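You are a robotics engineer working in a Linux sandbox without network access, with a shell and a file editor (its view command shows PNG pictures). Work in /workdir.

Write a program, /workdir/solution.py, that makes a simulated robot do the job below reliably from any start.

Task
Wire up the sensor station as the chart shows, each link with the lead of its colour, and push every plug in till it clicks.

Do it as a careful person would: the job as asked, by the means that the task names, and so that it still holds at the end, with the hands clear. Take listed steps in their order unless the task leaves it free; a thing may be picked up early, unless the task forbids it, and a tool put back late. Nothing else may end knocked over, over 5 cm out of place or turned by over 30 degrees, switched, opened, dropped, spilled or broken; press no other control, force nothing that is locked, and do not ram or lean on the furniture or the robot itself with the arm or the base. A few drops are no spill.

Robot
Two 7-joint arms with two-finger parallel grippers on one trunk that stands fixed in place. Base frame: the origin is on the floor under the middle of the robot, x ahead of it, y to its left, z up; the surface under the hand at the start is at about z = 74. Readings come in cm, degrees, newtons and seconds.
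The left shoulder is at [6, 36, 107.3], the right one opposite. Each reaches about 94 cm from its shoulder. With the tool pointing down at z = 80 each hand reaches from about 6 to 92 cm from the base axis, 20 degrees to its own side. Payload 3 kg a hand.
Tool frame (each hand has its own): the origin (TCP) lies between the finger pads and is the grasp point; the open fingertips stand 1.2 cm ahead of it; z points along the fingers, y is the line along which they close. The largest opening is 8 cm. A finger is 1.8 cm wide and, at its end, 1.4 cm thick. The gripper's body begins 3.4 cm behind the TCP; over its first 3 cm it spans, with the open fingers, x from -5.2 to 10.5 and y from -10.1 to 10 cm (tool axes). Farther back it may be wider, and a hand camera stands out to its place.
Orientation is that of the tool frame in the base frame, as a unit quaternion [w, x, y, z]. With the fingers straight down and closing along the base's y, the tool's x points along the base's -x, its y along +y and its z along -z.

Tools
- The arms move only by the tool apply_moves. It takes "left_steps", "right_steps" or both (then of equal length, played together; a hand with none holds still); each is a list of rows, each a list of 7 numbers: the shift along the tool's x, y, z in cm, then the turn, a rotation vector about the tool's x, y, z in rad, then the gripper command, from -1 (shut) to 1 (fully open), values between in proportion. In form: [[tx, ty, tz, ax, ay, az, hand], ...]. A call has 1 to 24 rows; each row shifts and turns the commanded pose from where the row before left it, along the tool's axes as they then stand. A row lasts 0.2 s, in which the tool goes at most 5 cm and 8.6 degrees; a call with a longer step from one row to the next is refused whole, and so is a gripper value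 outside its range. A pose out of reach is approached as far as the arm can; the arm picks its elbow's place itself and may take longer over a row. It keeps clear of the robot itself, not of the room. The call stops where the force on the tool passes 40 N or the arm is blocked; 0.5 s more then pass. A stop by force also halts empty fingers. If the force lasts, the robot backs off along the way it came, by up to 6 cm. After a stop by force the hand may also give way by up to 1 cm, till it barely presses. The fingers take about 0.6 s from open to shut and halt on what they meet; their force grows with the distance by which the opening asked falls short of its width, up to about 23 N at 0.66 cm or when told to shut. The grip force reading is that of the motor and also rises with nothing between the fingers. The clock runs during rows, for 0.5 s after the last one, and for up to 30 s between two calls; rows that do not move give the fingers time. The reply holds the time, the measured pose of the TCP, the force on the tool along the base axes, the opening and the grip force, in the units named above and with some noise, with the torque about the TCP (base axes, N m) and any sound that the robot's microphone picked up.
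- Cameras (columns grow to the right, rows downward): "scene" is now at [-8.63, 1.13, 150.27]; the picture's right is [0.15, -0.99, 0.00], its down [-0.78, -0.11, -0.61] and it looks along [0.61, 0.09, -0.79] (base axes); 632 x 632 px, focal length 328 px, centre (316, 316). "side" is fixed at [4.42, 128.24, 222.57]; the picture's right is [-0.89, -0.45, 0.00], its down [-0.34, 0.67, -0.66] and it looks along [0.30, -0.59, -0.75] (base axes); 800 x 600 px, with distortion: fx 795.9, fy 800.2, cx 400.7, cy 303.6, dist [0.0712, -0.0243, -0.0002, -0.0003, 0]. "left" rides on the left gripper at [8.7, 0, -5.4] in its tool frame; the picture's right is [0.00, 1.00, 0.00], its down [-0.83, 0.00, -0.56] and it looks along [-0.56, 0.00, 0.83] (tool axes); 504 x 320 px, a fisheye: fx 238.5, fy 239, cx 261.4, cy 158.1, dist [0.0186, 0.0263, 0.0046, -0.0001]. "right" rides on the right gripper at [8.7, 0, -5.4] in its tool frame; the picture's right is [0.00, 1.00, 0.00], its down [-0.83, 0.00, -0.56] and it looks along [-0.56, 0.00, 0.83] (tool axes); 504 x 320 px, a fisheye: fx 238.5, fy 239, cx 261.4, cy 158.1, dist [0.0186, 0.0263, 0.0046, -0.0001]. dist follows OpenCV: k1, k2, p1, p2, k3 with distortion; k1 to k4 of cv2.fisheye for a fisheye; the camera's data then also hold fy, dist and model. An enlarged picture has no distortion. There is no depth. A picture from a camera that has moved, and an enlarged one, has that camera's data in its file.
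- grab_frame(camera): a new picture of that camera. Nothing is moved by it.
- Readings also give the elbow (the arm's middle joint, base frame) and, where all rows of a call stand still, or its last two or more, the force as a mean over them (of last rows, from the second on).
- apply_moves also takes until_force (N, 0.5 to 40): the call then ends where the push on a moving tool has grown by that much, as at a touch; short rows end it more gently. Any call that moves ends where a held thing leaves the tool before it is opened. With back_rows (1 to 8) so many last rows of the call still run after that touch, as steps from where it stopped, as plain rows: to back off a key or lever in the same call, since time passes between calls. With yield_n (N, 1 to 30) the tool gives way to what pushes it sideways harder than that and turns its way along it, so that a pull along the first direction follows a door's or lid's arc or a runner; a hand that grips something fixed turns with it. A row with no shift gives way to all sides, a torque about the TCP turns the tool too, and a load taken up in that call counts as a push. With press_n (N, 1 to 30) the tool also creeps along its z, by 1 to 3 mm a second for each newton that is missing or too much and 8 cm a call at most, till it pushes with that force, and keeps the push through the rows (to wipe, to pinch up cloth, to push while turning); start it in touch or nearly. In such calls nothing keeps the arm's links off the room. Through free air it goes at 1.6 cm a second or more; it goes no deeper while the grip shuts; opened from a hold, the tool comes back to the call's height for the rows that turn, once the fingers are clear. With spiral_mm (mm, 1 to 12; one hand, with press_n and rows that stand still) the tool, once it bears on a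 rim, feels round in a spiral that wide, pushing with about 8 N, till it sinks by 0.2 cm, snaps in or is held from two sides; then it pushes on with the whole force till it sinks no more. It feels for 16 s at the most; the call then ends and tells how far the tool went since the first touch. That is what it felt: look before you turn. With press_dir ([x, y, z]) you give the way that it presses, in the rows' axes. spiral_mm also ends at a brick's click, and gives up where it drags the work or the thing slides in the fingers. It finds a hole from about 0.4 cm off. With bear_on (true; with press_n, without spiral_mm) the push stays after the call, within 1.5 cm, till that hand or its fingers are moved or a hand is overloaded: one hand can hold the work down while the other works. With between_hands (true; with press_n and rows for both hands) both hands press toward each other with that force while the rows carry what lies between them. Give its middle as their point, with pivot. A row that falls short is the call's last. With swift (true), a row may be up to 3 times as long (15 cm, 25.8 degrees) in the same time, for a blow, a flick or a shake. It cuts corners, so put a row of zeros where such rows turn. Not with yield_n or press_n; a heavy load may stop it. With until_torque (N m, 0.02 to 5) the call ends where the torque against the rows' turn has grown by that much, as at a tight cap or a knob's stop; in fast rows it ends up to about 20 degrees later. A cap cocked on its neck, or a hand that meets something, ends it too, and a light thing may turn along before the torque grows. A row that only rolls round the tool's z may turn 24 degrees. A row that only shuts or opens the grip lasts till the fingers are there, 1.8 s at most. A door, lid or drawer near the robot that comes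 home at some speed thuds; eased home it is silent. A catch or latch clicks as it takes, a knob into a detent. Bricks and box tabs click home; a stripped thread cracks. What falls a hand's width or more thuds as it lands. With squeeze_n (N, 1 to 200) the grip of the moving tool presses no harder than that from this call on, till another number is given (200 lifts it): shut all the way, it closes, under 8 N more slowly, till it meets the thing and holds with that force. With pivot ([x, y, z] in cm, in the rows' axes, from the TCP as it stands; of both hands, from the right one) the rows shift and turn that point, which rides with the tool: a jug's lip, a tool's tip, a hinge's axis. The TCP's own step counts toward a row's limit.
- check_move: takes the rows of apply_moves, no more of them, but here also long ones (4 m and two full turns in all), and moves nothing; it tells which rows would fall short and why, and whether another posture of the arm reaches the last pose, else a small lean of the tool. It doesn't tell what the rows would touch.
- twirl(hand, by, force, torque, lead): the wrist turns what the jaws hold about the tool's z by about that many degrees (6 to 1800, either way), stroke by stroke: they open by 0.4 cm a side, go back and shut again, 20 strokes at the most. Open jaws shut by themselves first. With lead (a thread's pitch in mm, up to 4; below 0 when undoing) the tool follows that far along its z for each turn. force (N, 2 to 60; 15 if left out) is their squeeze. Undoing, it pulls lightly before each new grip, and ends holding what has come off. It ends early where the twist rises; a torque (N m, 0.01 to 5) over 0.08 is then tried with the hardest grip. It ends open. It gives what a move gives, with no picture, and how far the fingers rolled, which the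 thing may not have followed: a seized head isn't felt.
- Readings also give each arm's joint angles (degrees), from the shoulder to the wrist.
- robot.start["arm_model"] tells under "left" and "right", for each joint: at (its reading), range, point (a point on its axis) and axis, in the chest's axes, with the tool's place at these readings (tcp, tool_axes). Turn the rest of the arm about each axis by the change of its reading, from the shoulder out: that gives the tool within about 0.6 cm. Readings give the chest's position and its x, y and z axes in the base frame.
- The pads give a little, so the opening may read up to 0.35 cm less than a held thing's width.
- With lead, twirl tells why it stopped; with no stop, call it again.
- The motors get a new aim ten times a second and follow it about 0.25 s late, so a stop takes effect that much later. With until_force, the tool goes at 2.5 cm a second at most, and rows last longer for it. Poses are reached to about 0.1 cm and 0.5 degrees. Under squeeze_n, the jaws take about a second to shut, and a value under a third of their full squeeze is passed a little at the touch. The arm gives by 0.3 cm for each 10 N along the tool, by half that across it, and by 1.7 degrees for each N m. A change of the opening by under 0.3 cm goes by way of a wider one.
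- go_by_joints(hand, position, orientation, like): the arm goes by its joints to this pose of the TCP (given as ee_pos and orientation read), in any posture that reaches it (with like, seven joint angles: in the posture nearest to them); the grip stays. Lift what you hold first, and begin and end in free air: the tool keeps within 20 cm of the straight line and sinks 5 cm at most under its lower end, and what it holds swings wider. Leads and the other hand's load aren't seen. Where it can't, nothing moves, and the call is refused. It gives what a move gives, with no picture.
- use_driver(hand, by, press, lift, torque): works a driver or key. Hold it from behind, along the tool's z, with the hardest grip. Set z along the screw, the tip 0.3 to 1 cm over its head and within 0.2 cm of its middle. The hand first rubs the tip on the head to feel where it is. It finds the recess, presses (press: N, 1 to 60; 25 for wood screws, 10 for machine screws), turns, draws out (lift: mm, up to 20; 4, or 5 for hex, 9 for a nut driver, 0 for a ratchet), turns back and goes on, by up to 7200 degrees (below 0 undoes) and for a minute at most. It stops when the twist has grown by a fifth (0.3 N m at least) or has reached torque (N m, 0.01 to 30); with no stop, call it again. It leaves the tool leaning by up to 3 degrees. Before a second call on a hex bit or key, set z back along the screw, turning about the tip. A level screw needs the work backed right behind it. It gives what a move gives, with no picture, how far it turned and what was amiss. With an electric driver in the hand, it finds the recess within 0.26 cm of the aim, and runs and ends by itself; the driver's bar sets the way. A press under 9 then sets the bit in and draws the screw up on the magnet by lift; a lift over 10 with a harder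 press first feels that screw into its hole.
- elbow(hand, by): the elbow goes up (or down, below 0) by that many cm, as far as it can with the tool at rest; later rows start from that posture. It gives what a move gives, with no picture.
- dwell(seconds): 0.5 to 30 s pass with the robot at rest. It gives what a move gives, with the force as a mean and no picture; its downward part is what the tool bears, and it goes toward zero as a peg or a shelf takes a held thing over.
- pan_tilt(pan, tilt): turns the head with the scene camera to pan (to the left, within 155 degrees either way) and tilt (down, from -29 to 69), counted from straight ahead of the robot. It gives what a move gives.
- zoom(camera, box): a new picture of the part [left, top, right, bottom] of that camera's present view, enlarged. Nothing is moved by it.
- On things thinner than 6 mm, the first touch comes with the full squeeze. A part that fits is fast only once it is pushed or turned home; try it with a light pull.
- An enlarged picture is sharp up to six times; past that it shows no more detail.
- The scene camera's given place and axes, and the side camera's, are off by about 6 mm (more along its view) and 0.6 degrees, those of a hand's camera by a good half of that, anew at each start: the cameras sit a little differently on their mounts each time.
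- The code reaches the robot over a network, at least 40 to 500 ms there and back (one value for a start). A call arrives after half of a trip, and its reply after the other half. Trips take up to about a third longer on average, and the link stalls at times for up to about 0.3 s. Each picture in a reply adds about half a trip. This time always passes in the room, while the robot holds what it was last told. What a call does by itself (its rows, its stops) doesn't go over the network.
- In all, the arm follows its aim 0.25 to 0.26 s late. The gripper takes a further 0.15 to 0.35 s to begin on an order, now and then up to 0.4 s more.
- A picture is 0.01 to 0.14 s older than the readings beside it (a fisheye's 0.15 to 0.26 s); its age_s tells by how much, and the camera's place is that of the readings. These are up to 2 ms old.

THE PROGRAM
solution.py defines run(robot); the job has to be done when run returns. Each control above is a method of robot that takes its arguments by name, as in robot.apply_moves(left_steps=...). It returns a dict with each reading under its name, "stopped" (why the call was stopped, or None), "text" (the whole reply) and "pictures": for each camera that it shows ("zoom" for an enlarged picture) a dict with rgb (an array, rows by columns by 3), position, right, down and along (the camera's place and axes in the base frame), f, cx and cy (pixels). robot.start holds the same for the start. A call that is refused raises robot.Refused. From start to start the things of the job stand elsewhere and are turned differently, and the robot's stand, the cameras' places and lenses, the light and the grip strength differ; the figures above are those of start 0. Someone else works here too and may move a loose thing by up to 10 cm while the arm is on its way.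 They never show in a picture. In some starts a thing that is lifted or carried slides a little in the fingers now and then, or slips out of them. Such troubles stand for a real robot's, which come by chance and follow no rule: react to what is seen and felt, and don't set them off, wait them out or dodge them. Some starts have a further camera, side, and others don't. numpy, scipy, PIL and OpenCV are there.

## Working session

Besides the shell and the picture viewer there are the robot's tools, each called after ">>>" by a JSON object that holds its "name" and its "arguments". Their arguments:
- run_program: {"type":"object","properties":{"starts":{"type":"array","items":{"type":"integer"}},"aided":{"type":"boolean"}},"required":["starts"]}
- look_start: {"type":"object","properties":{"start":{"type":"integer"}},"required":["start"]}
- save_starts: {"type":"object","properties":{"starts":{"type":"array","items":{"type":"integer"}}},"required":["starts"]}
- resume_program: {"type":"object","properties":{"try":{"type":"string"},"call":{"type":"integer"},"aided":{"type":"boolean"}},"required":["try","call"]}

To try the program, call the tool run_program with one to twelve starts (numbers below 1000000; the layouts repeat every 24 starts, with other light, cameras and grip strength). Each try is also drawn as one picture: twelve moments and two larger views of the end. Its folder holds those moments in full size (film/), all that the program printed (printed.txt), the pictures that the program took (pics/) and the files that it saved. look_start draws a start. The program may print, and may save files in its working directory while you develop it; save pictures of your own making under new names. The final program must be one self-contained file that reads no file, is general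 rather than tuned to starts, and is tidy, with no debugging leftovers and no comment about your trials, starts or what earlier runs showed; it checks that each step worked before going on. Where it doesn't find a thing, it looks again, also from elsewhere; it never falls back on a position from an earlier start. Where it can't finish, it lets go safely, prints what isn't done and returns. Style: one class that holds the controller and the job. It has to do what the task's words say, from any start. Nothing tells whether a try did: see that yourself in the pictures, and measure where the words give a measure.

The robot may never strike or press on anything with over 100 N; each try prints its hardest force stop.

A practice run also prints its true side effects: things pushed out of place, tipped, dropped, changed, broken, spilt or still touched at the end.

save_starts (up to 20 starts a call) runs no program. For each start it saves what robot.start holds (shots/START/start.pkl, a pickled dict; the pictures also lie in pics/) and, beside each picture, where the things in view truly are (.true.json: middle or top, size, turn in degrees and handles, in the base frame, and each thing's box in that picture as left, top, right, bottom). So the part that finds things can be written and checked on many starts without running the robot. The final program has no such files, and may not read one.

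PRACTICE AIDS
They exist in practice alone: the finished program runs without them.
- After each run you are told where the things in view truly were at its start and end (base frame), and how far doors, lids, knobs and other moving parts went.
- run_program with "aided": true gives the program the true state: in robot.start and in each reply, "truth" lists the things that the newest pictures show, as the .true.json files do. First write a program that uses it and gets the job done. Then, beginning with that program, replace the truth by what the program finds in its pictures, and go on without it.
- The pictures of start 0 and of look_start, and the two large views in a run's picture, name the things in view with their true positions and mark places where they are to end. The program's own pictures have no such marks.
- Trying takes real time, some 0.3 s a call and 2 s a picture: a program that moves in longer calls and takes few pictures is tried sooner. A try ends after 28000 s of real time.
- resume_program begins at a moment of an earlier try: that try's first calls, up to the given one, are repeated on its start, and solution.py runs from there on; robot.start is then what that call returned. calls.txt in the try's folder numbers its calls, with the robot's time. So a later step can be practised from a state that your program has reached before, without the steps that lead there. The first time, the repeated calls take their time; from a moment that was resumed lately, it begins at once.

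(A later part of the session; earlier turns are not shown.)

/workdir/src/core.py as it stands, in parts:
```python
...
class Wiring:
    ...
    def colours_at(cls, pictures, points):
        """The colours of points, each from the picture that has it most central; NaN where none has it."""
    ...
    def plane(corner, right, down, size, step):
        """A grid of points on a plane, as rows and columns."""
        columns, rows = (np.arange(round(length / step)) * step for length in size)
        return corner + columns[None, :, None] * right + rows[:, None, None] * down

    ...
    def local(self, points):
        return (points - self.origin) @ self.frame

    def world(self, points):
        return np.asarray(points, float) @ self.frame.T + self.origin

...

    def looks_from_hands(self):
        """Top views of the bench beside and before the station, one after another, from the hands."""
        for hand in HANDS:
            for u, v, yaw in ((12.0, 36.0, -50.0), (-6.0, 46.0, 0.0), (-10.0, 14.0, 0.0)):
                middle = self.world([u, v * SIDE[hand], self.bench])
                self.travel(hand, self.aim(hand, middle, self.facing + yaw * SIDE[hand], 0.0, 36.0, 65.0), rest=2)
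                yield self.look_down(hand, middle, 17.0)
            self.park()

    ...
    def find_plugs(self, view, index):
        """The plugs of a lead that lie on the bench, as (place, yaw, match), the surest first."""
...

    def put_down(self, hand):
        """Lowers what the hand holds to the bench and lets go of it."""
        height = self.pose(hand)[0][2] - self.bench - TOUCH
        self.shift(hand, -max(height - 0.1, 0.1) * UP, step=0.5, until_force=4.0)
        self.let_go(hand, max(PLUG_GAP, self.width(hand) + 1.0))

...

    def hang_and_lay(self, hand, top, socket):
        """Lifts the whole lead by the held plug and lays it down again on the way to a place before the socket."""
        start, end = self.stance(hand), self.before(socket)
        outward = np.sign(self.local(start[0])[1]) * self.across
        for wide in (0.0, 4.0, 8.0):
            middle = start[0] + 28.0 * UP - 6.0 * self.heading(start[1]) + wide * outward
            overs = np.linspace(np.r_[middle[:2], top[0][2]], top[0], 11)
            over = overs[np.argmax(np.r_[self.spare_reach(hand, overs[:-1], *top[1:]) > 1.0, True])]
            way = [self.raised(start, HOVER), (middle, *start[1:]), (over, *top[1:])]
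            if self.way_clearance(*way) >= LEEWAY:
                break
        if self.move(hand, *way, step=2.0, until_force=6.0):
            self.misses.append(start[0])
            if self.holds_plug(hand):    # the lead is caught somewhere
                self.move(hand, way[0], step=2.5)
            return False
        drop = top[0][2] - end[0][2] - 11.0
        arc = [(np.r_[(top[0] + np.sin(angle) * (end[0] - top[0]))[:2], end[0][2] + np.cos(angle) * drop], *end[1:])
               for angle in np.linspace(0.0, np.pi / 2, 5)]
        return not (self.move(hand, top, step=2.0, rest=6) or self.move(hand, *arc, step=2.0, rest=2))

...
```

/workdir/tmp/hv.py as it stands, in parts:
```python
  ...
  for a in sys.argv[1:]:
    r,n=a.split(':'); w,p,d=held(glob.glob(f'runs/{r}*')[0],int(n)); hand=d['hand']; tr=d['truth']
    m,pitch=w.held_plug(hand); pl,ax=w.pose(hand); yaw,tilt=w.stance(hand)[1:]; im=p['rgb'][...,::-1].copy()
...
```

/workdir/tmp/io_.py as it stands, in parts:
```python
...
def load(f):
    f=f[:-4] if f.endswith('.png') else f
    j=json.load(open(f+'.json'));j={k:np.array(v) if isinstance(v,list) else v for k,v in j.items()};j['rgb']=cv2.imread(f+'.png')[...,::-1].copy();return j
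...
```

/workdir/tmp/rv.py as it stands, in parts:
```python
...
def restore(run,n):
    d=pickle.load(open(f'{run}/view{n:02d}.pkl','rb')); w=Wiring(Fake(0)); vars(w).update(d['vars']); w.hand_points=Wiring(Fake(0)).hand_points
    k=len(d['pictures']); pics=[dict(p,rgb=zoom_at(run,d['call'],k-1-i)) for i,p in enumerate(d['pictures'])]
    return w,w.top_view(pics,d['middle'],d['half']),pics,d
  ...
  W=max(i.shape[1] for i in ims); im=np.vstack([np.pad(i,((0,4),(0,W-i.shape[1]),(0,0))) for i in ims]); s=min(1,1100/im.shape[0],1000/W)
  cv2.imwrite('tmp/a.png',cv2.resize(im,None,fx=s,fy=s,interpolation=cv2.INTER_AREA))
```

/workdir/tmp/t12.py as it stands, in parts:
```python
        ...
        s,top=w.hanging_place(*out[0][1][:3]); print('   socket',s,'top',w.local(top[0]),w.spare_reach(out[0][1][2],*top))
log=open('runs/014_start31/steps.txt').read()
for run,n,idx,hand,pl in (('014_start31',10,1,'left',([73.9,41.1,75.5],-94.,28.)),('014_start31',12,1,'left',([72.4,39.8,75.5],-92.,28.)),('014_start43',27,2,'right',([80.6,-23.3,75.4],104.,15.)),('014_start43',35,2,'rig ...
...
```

>>> {"name": "run_program", "arguments": {"starts": [55,67,58,27,41,29], "aided": true}}

```text
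start 55: the program ran to its end; ended at 665 s after 306 calls; force stops 0; side effects: none; picture: runs/018_start55/film.png
truly, at the start (base frame, cm): orange lead middle [68.7, 45.6, 74.3]; orange plug middle [78.6, 55.0, 74.7], turned 120.0 degrees; orange plug middle [81.3, 51.5, 74.7], turned 126.0 degrees; grey lead middle [60.8, 43.2, 74.5]; grey plug middle [75.3, 43.5, 74.8], turned 83.0 degrees; grey plug middle [72.8, 37.3, 74.7], turned 82.0 degrees; purple lead middle [76.7, -21.0, 74.3]; purple plug middle [88.1, -16.3, 74.7], turned 91.0 degrees; purple plug middle [91.6, -20.2, 74.7], turned 100.0 degrees; green lead middle [75.0, -28.5, 74.4]; green plug middle [87.7, -33.6, 74.7], turned 60.0 degrees; green plug middle [85.5, -37.3, 74.7], turned 58.0 degrees; wiring chart middle [94.4, 10.0, 95.3], turned -90.0 degrees
truly, at the end (base frame, cm): orange lead middle [54.9, 22.9, 76.2]; orange plug middle [67.3, 12.6, 78.0], turned 90.0 degrees; orange plug middle [67.3, 32.9, 78.1], turned -91.0 degrees; grey lead middle [55.0, 20.3, 76.1]; grey plug middle [67.3, 25.5, 78.0], turned 90.0 degrees; grey plug middle [67.3, 17.8, 78.0], turned -90.0 degrees; purple lead middle [54.7, -1.8, 76.5]; purple plug middle [67.3, 2.2, 78.0], turned -91.0 degrees; purple plug middle [67.3, -5.5, 78.0], turned 90.0 degrees; green lead middle [57.4, -1.8, 76.9]; green plug middle [67.3, 7.4, 78.0], turned -89.0 degrees; green plug middle [67.3, -13.0, 78.0], turned 89.0 degrees
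The station is wired as the chart shows; every plug has clicked.
plugged [np.int64(0), np.int64(1), 2, 3, np.int64(4), 5, np.int64(6), 7] drags 6 picks 8 presses 8 t 665.0 real 1053

start 67: the program ran to its end; ended at 1052 s after 410 calls; force stops 0; side effects: none; picture: runs/018_start67/film.png
truly, at the start (base frame, cm): orange lead middle [59.2, 46.5, 74.3]; orange plug middle [68.7, 56.4, 74.7], turned 127.0 degrees; orange plug middle [71.4, 52.9, 74.7], turned 127.0 degrees; grey lead middle [78.7, 40.7, 74.3]; grey plug middle [92.4, 42.3, 74.7], turned 88.0 degrees; grey plug middle [92.2, 37.9, 74.7], turned 87.0 degrees; purple lead middle [75.2, -28.1, 74.4]; purple plug middle [86.8, -20.4, 74.7], turned 112.0 degrees; purple plug middle [88.3, -24.5, 74.7], turned 118.0 degrees; green lead middle [75.6, -35.1, 74.6]; green plug middle [89.3, -34.2, 74.7], turned -85.0 degrees; green plug middle [88.3, -38.3, 74.8], turned -107.0 degrees; wiring chart middle [95.2, 10.5, 95.3], turned -90.0 degrees
truly, at the end (base frame, cm): orange lead middle [56.6, 22.7, 76.0]; orange plug middle [67.3, 33.0, 78.0], turned 90.0 degrees; orange plug middle [67.3, 12.6, 78.0], turned 90.0 degrees; grey lead middle [54.2, 22.1, 76.3]; grey plug middle [67.3, 17.8, 78.0], turned 90.0 degrees; grey plug middle [67.4, 25.5, 78.0], turned -90.0 degrees; purple lead middle [54.7, -1.2, 75.3]; purple plug middle [67.3, -5.5, 78.0], turned 90.0 degrees; purple plug middle [67.3, 2.2, 78.0], turned 90.0 degrees; green lead middle [63.1, -45.0, 74.6]; green plug middle [73.3, -36.6, 74.9], turned -46.0 degrees; green plug middle [74.6, -38.7, 74.8], turned -77.0 degrees
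Not done: the plugs would not go in. Links of the chart not wired, counted from the top: [4].
plugged [1, np.int64(2), 4, np.int64(5), 6, np.int64(7)] drags 16 picks 6 presses 6 t 1051.8 real 1406

start 58: the program ran to its end; ended at 1043 s after 436 calls; force stops 0; side effects: none; picture: runs/018_start58/film.png
truly, at the start (base frame, cm): orange lead middle [58.6, 53.3, 74.3]; orange plug middle [72.4, 53.6, 74.7], turned 82.0 degrees; orange plug middle [71.7, 49.3, 74.7], turned 82.0 degrees; grey lead middle [75.8, 40.7, 74.3]; grey plug middle [88.4, 45.7, 74.7], turned 107.0 degrees; grey plug middle [89.7, 41.5, 74.7], turned 107.0 degrees; purple lead middle [80.4, -14.1, 77.4]; purple plug middle [90.3, -21.2, 74.7], turned 56.0 degrees; purple plug middle [87.8, -24.9, 74.7], turned 56.0 degrees; green lead middle [59.8, -28.5, 74.3]; green plug middle [72.5, -33.6, 74.7], turned 59.0 degrees; green plug middle [70.3, -37.4, 74.7], turned 59.0 degrees
truly, at the end (base frame, cm): orange lead middle [57.1, 29.6, 76.2]; orange plug middle [62.1, 15.0, 75.0], turned 40.0 degrees; orange plug middle [58.6, 21.0, 74.8], turned -155.0 degrees; grey lead middle [54.4, 23.8, 75.1]; grey plug middle [67.3, 25.5, 77.9], turned 90.0 degrees; grey plug middle [67.3, 17.9, 77.9], turned 89.0 degrees; purple lead middle [54.9, -2.0, 76.4]; purple plug middle [67.3, 2.2, 78.0], turned 90.0 degrees; purple plug middle [67.3, -5.5, 78.0], turned 91.0 degrees; green lead middle [55.1, -3.5, 75.6]; green plug middle [67.3, -13.0, 77.9], turned -90.0 degrees; green plug middle [67.3, 7.4, 77.9], turned 91.0 degrees
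Not done: the plugs would not go in. Links of the chart not wired, counted from the top: [1].
plugged [0, np.int64(1), 2, np.int64(3), 5, np.int64(6)] drags 11 picks 7 presses 11 t 1043.2 real 1517

start 27: the program ran to its end; ended at 740 s after 337 calls; force stops 0; side effects: none; picture: runs/018_start27/film.png
truly, at the start (base frame, cm): orange lead middle [72.3, 56.5, 74.3]; orange plug middle [84.3, 63.1, 74.7], turned 109.0 degrees; orange plug middle [85.8, 58.9, 74.7], turned 109.0 degrees; grey lead middle [77.7, 44.4, 74.3]; grey plug middle [89.8, 49.2, 74.7], turned 115.0 degrees; grey plug middle [91.7, 45.2, 74.7], turned 115.0 degrees; purple lead middle [77.6, -13.6, 76.1]; purple plug middle [89.5, -8.3, 74.7], turned 103.0 degrees; purple plug middle [90.5, -12.6, 74.7], turned 103.0 degrees; green lead middle [62.6, -19.5, 74.3]; green plug middle [75.5, -24.0, 74.7], turned 61.0 degrees; green plug middle [73.4, -27.9, 74.7], turned 61.0 degrees
truly, at the end (base frame, cm): orange lead middle [56.6, 27.5, 76.1]; orange plug middle [67.3, 38.0, 78.0], turned 90.0 degrees; orange plug middle [67.3, 17.6, 78.0], turned 90.0 degrees; grey lead middle [54.8, 29.6, 75.1]; grey plug middle [67.3, 30.5, 78.0], turned 90.0 degrees; grey plug middle [67.3, 22.8, 78.1], turned 90.0 degrees; purple lead middle [55.1, 4.5, 75.7]; purple plug middle [67.3, 7.2, 78.1], turned 120.0 degrees; purple plug middle [67.3, -0.5, 77.9], turned 89.0 degrees; green lead middle [56.7, 2.2, 75.6]; green plug middle [67.3, 12.4, 78.0], turned 89.0 degrees; green plug middle [67.3, -8.0, 78.0], turned 90.0 degrees
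The station is wired as the chart shows; every plug has clicked.
plugged [np.int64(0), np.int64(1), 2, 3, 4, np.int64(5), 6, np.int64(7)] drags 8 picks 8 presses 8 t 739.2 real 1135

start 41: the program ran to its end; ended at 736 s after 314 calls; force stops 0; side effects: none; picture: runs/018_start41/film.png
truly, at the start (base frame, cm): orange lead middle [55.0, 63.9, 74.2]; orange plug middle [69.0, 63.5, 74.7], turned 83.0 degrees; orange plug middle [67.7, 59.5, 74.7], turned 79.0 degrees; grey lead middle [57.8, 57.6, 74.3]; grey plug middle [70.6, 53.0, 74.7], turned 61.0 degrees; grey plug middle [68.6, 49.1, 74.7], turned 58.0 degrees; purple lead middle [62.3, -15.7, 74.3]; purple plug middle [74.9, -10.0, 74.7], turned 105.0 degrees; purple plug middle [76.0, -14.3, 74.7], turned 105.0 degrees; green lead middle [75.6, -32.0, 74.3]; green plug middle [86.1, -23.3, 74.7], turned 120.0 degrees; green plug middle [88.4, -27.1, 74.7], turned 120.0 degrees; wiring chart middle [94.5, 20.1, 95.3], turned -91.0 degrees
truly, at the end (base frame, cm): orange lead middle [57.1, 32.1, 77.0]; orange plug middle [67.3, 43.0, 77.9], turned 91.0 degrees; orange plug middle [67.3, 22.6, 78.0], turned -91.0 degrees; grey lead middle [54.4, 33.5, 76.6]; grey plug middle [67.3, 27.8, 78.0], turned 89.0 degrees; grey plug middle [67.3, 35.5, 78.0], turned -90.0 degrees; purple lead middle [54.6, 9.9, 76.0]; purple plug middle [67.3, 4.5, 78.0], turned -90.0 degrees; purple plug middle [67.3, 12.2, 78.0], turned 90.0 degrees; green lead middle [52.5, 11.0, 67.3]; green plug middle [50.6, 9.8, 45.7], turned -158.0 degrees; green plug middle [67.3, 17.3, 78.0], turned 91.0 degrees
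Not done: there is no way to take hold of the remaining leads. Links of the chart not wired, counted from the top: [4].
plugged [1, np.int64(2), np.int64(3), 4, np.int64(5), 6, np.int64(7)] drags 6 picks 7 presses 7 t 735.5 real 1124

start 29: the program ran to its end; ended at 974 s after 411 calls; force stops 0; side effects: none; picture: runs/018_start29/film.png
truly, at the start (base frame, cm): orange lead middle [77.8, 48.4, 74.3]; orange plug middle [89.7, 53.8, 74.7], turned 117.0 degrees; orange plug middle [91.7, 49.8, 74.7], turned 117.0 degrees; grey lead middle [62.6, 42.7, 74.3]; grey plug middle [76.2, 44.5, 74.7], turned 88.0 degrees; grey plug middle [76.1, 40.1, 74.7], turned 88.0 degrees; purple lead middle [66.2, -28.4, 74.6]; purple plug middle [77.1, -20.2, 74.8], turned 114.0 degrees; purple plug middle [79.7, -25.1, 74.8], turned 115.0 degrees; green lead middle [74.5, -29.1, 74.4]; green plug middle [87.3, -31.4, 74.7], turned 66.0 degrees; green plug middle [87.2, -36.1, 74.7], turned 70.0 degrees; wiring chart middle [94.4, 10.0, 95.3], turned -90.0 degrees
truly, at the end (base frame, cm): orange lead middle [56.4, 22.8, 76.5]; orange plug middle [67.3, 33.0, 78.0], turned 90.0 degrees; orange plug middle [67.3, 12.6, 78.0], turned -90.0 degrees; grey lead middle [62.8, 60.6, 74.4]; grey plug middle [76.2, 61.5, 74.8], turned 104.0 degrees; grey plug middle [76.0, 59.5, 74.7], turned 80.0 degrees; purple lead middle [54.9, -0.7, 75.4]; purple plug middle [67.3, 2.2, 78.0], turned -90.0 degrees; purple plug middle [67.3, -5.5, 78.0], turned 91.0 degrees; green lead middle [58.7, -5.9, 76.6]; green plug middle [67.3, -13.0, 78.0], turned 90.0 degrees; green plug middle [67.3, 7.4, 78.0], turned 90.0 degrees
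Not done: the plugs would not go in. Links of the chart not wired, counted from the top: [2].
plugged [0, np.int64(1), 2, np.int64(3), 4, np.int64(7)] drags 14 picks 8 presses 6 t 973.5 real 1403
```

```bash
cd /workdir; cat > tmp/st.py <<'E'
"""st.py prefix...: one line per step"""
import sys,glob,re
def r(m): return str(round(float(m.group(0))))
for p in sys.argv[1:]:
  for d in sorted(glob.glob(f'runs/{p}*')):
    print('==',d[5:]); cur=None
    for l in open(d+'/steps.txt'):
        l=l.rstrip()
        if l.startswith('#'):
            if cur: print(cur)
            l=re.sub(r' 7[3-9]\.\d\]',']',l); l=re.sub(r' [01]\.\d\d\)$',')',l) if 'plug_in' in l else l
            l=re.sub(r'-?\d+\.\d+',r,l); l=re.sub(r' t\d+','',l).replace('plug_in V','PLUG').replace('left','L').replace('right','R').replace('[','').replace(']','').replace('looks_from_hands','hands')
            cur=l
        elif 'grasp' in l: cur+=' g'+('!' if 'False' in l else '')+l.split(' w ')[1]
        elif 'press' in l: cur+=' P' if 'True' in l else ' p!'
        elif ('hang_and' in l or ' carry' in l) and 'False' in l: cur+=' lost(w%s)'%l.split(' w ')[1]
        elif 'put_down' in l and 'PLUG' in cur: cur+=' down'
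        elif 'heard' in l and l.split('heard: ')[1]!='snap': cur+=' <'+l.split('heard: ')[1]+'>'
        elif 'STOP' in l: cur=(cur or '')+' STOP:'+l.split(': ',1)[-1][:40]
        elif 'held' in l:
            m=re.search(r'\] \((-?[\d.]+)',l)
            if abs(float(m.group(1)))>4: cur+=' pitch'+m.group(1)
    print(cur)
E
python3 tmp/st.py 018_start67 018_start29 018_start58 018_start41
```

```text
== 018_start67
#35 v1 PLUG 0 L (69 56 35) g1.4 P
#58 v3 PLUG 0 L (54 57 75) g1.41 P
#78 v5 drag 1 L (69 41 -76 28) (64 61 -76 28) g0.32
#95 v7 drag 1 L (80 53 -55 3) (77 58 5 3) g0.38
#110 v9 PLUG 1 L (83 59 4) g1.39 P
#133 v11 PLUG 1 L (66 52 58) g1.42 P
#154 v13 drag 2 R (85 -27 36 15) (78 -39 -24 15) g0.34
#170 v15 PLUG 2 R (82 -41 -26) g1.42 P
#192 v17 PLUG 2 R (54 -22 -71) g1.4 P
#211 v19 drag 3 R (84 -35 -19 15) (77 -40 11 15) g0.37
#227 v21 drag 3 R (79 -40 38 3) (72 -35 38 3) g0.4
#242 v23 drag 3 R (74 -34 49 3) (74 -39 49 3) g0.39
#258 v25 drag 3 R (75 -38 70 3) (80 -38 40 3) g0.4
#273 v27 drag 3 R (82 -38 50 3) (69 -36 50 3) g0.38
#288 v29 drag 3 R (70 -35 54 3) (75 -35 24 3) g0.36
#304 v31 drag 3 R (76 -36 42 3) (76 -41 42 3) g0.37
#319 v33 drag 3 R (78 -41 53 3) (80 -33 53 3) g0.38
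#335 v35 drag 3 R (81 -33 60 3) (81 -38 0 3) g0.4
#350 v37 drag 3 R (79 -38 24 3) (74 -33 24 3) g0.38
#365 v39 drag 3 R (77 -33 37 3) (80 -38 37 3) g0.39
#381 v41 drag 3 R (81 -38 59 3) (81 -42 59 3) g0.38
#397 v43 drag 3 R (82 -42 60 3) (70 -40 30 3) g0.38
== 018_start29
#35 v1 drag 1 L (64 45 -9 3) (64 63 -9 3) g0.34
#51 v3 PLUG 1 L (75 57 -23)
#57 v5 drag 1 L (71 59 -35 3) (76 59 -5 3) g0.37
#74 v7 PLUG 1 L (80 57 -22)
#80 v9 drag 1 L (72 48 -40 15) (69 53 -10 15) g0.3
#96 v11 drag 1 L (71 53 -37 3) (61 50 -37 3) g0.31
#111 v13 drag 2 R (73 -28 41 3) (73 -38 11 3) g0.27
#128 v15 drag 2 R (77 -37 37 3) (77 -42 37 3) g0.28
#145 v17 PLUG 2 R (81 -42 6) g1.39 P
#170 v19 PLUG 2 R (66 -44 -65) g1.38 P
#189 v21 drag 3 R (85 -38 15 15) (82 -43 15 15) g0.27
#205 v23 PLUG 3 R (86 -42 11) g1.4 P
#228 v25 drag 3 R (65 -22 101 3) (65 -27 101 3) g0.31
#244 v27 PLUG 3 R (66 -31 -66) g1.37 P
#267 v29 drag 0 L (88 53 -3 28) (62 53 27 28) g0.22
#284 v31 PLUG 0 L (70 57 33) g1.37 pitch-5.00 P
#310 v33 PLUG 0 L (59 62 66) g1.37 P
#331 v35 drag 1 L (58 49 -17 3) (61 54 -17 3) g0.37
#346 v37 drag 1 L (62 54 -16 3) (67 57 -16 3) g0.37
#363 v39 drag 1 L (68 57 -10 3) (73 59 -10 3) g0.36
#380 v41 drag 1 L (69 60 -3 3) (72 55 -3 3) g0.35
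#397 v43 drag 1 L (75 55 -10 3) (72 60 -10 3) g0.34
== 018_start58
#35 v1 PLUG 1 L (89 46 17) g1.35 P
#57 v3 PLUG 1 L (55 -2 -56) g1.34 P
#78 v5 PLUG 3 R (70 -38 -31) g1.36 P
#101 v7 drag 3 R (63 -23 101 15) (58 -26 131 15) g0.33
#116 v9 PLUG 3 R (60 -28 -64) g1.35 P
#134 v11 drag 2 R (82 -21 83 28) (77 -31 83 28) g0.28
#151 v13 PLUG 2 R (80 -40 -75) g1.38 P
#178 v15 PLUG 2 R (63 -45 -57) g1.39 P
#200 v17 PLUG 0 L (72 54 -8) g1.37 P
#225 v19 hands
#238 v25 drag 0 L (58 17 -10 15) (58 2 -10 15) g0.24
#257 v27 drag 0 L (60 30 10 28) (54 10 10 28) g0.35
#275 v29 drag 0 L (53 7 -21 3) (56 29 -21 3) g!2.04
#288 v31 drag 0 L (53 7 -38 28) (55 0 -38 28) g0.32
#305 v33 drag 0 L (58 10 0 28) (58 40 30 28) g0.33
#321 v35 hands
#334 v41 drag 0 L (53 17 8 3) (55 22 8 3) g0.0
#350 v43 drag 0 L (57 16 -2 15) (60 -2 -2 15) g0.0
#366 v45 drag 0 L (55 16 0 15) (60 28 0 15) g0.33
#382 v47 drag 0 L (54 22 -56 15) (61 39 -56 15) g0.3 <pop>
#399 v49 push_home 0 p!
#409 v50 push_home 1 p!
#419 v51 push_home 2 p!
#429 v52 push_home 3 p!
== 018_start41
#36 v1 drag 2 R (68 -16 33 3) (65 -26 33 3) g0.34
#52 v3 PLUG 2 R (74 -22 23) g1.35 P
#74 v5 PLUG 2 R (68 -19 -52) g1.35 P
#95 v7 PLUG 0 L (69 63 -8) g1.34 P
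#118 v9 PLUG 0 L (54 72 84) g1.35 pitch5.50 P
#137 v11 drag 1 L (66 55 -44 3) (69 65 -14 3) g0.25
#152 v13 PLUG 1 L (72 64 -2) g1.38 P
#175 v15 drag 1 L (61 52 -105 28) (64 62 -105 28) g0.33
#191 v17 PLUG 1 L (65 65 69) g1.36 P
#212 v19 PLUG 3 R (88 -27 29) g1.37 P
#234 v21 drag 3 L (57 -2 0 3) (54 16 0 3) g0.3
#250 v23 drag 3 L (53 17 -23 28) (58 22 -23 28) g0.26
#266 v25 drag 3 L (54 26 -11 3) (54 13 -11 3) g0.26 <thud>
#282 v27 hands
#299 v34 hands
```

```bash
cd /workdir && cat > tmp/lay.py <<'E'
import sys,re; sys.path[:0]=['src','tmp']
from rv import *
for run in sorted(sum((glob.glob(f'runs/{a}*') for a in sys.argv[1:]),[])):
    L=open(run+'/steps.txt').read().splitlines(); log=pickle.load(open(run+'/log.pkl','rb'))
    for k,l in enumerate(L):
        if 'hang_and_lay' in l and 'True' in l:
            top=np.array(re.search(r'\(\[(.*?)\]',l).group(1).split(),float); s=int(re.search(r'\) (\d) ->',l).group(1))
            head=[x for x in L[:k] if ' plug_in ' in x][-1]; n=int(re.search(r' v(\d+) ',head).group(1)); idx=int(head.split()[5]); hand=head.split()[6]
            nxt=[x for x in L[k:] if x.startswith('#')]
            if not nxt: continue
            m=int(re.search(r' v(\d+) ',nxt[0]).group(1)); w,v,pics,d=restore(run,m); P=w.find_plugs(v,idx)
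            sg=np.sign(w.local(top)[1]-w.local(w.sockets[s])[1])
            print(run[-2:],'v%d'%n,hand[0],'sock v %.0f'%(sg*w.local(w.sockets[s])[1]),'top',(w.local(top)[:2]*[1,sg]).round(),'->',[((w.local(p[0])[:2]*[1,sg]).round().tolist(),round(sg*p[1])) for p in P])
E
python3 tmp/lay.py 018
```

```text
27 v3 r sock v 23 top [ 3. 53.] -> [([-7.0, 47.0], 59)]
27 v9 r sock v 16 top [ 7. 57.] -> [([-4.0, 43.0], 48)]
27 v17 l sock v 8 top [ 5. 37.] -> [([1.0, 32.0], 44)]
27 v27 l sock v 23 top [-0. 53.] -> [([-10.0, 47.0], 64)]
29 v17 r sock v 15 top [ 4. 57.] -> [([-3.0, 54.0], 65)]
29 v23 r sock v 3 top [ 7. 44.] -> [([-2.0, 35.0], 53)]
29 v31 l sock v 23 top [ 0. 57.] -> [([-9.0, 52.0], 66)]
41 v3 r sock v 8 top [ 4. 50.] -> [([-1.0, 39.0], 52)]
41 v7 l sock v 23 top [-3. 53.] -> [([-14.0, 52.0], 84)]
41 v13 l sock v 8 top [ 3. 42.] -> [([-5.0, 34.0], 47)]
41 v19 r sock v 3 top [ 7. 44.] -> [([3.0, 31.0], 38)]
55 v3 l sock v 15 top [ 3. 49.] -> [([-5.0, 43.0], 67)]
55 v11 r sock v 23 top [ 3. 53.] -> [([6.0, 45.0], 24)]
55 v19 r sock v 15 top [ 7. 57.] -> [([-2.0, 47.0], 53)]
55 v23 l sock v 3 top [ 4. 44.] -> [([-6.0, 36.0], 60)]
58 v1 l sock v -16 top [-5. 14.] -> [([-14.0, 12.0], 56)]
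58 v5 r sock v 3 top [ 7. 44.] -> [([-4.0, 36.0], 53)]
58 v13 r sock v 16 top [ 7. 57.] -> [([-6.0, 55.0], 57)]
58 v17 l sock v 3 top [ 4. 45.] -> []
67 v1 l sock v 23 top [-0. 53.] -> [([-16.0, 47.0], 75)]
67 v9 l sock v 8 top [ 4. 50.] -> [([-3.0, 42.0], 58)]
67 v15 r sock v 8 top [ 3. 38.] -> [([-15.0, 32.0], 71)]
```

```bash
cd /workdir && cat > tmp/seq.py <<'E'
"""seq.py run:side:view,view...: tiles rectified scene views"""
import sys; sys.path[:0]=['src','tmp']
from rv import *
ims=[]
for a in sys.argv[1:]:
  r,side,ns=a.split(':'); run=glob.glob(f'runs/{r}*')[0]
  for n in map(int,ns.split(',')):
    w,v,pics,d=restore(run,n)
    g=w.plane(w.world([24,{'L':66,'R':8,'M':37}[side],74.2]),-w.across,-w.inward,(74,56),0.2)
    im=np.nan_to_num(w.colours_at(pics,g)).astype(np.uint8)[...,::-1].copy(); cv2.putText(im,f'{run[-2:]} v{n}',(4,16),0,.5,(0,255,255),1); ims.append(im)
while len(ims)%4: ims.append(ims[0]*0)
cv2.imwrite('tmp/a.png',np.vstack([np.hstack(ims[i:i+4]) for i in range(0,len(ims),4)]))
E
python3 tmp/seq.py 018_start58:L:17,19,27,29 018_start41:R:19,21,23 018_start41:M:27 018_start67:R:13,19,21,25 018_start29:L:3,7,9,35
```

```text
(no output)
```

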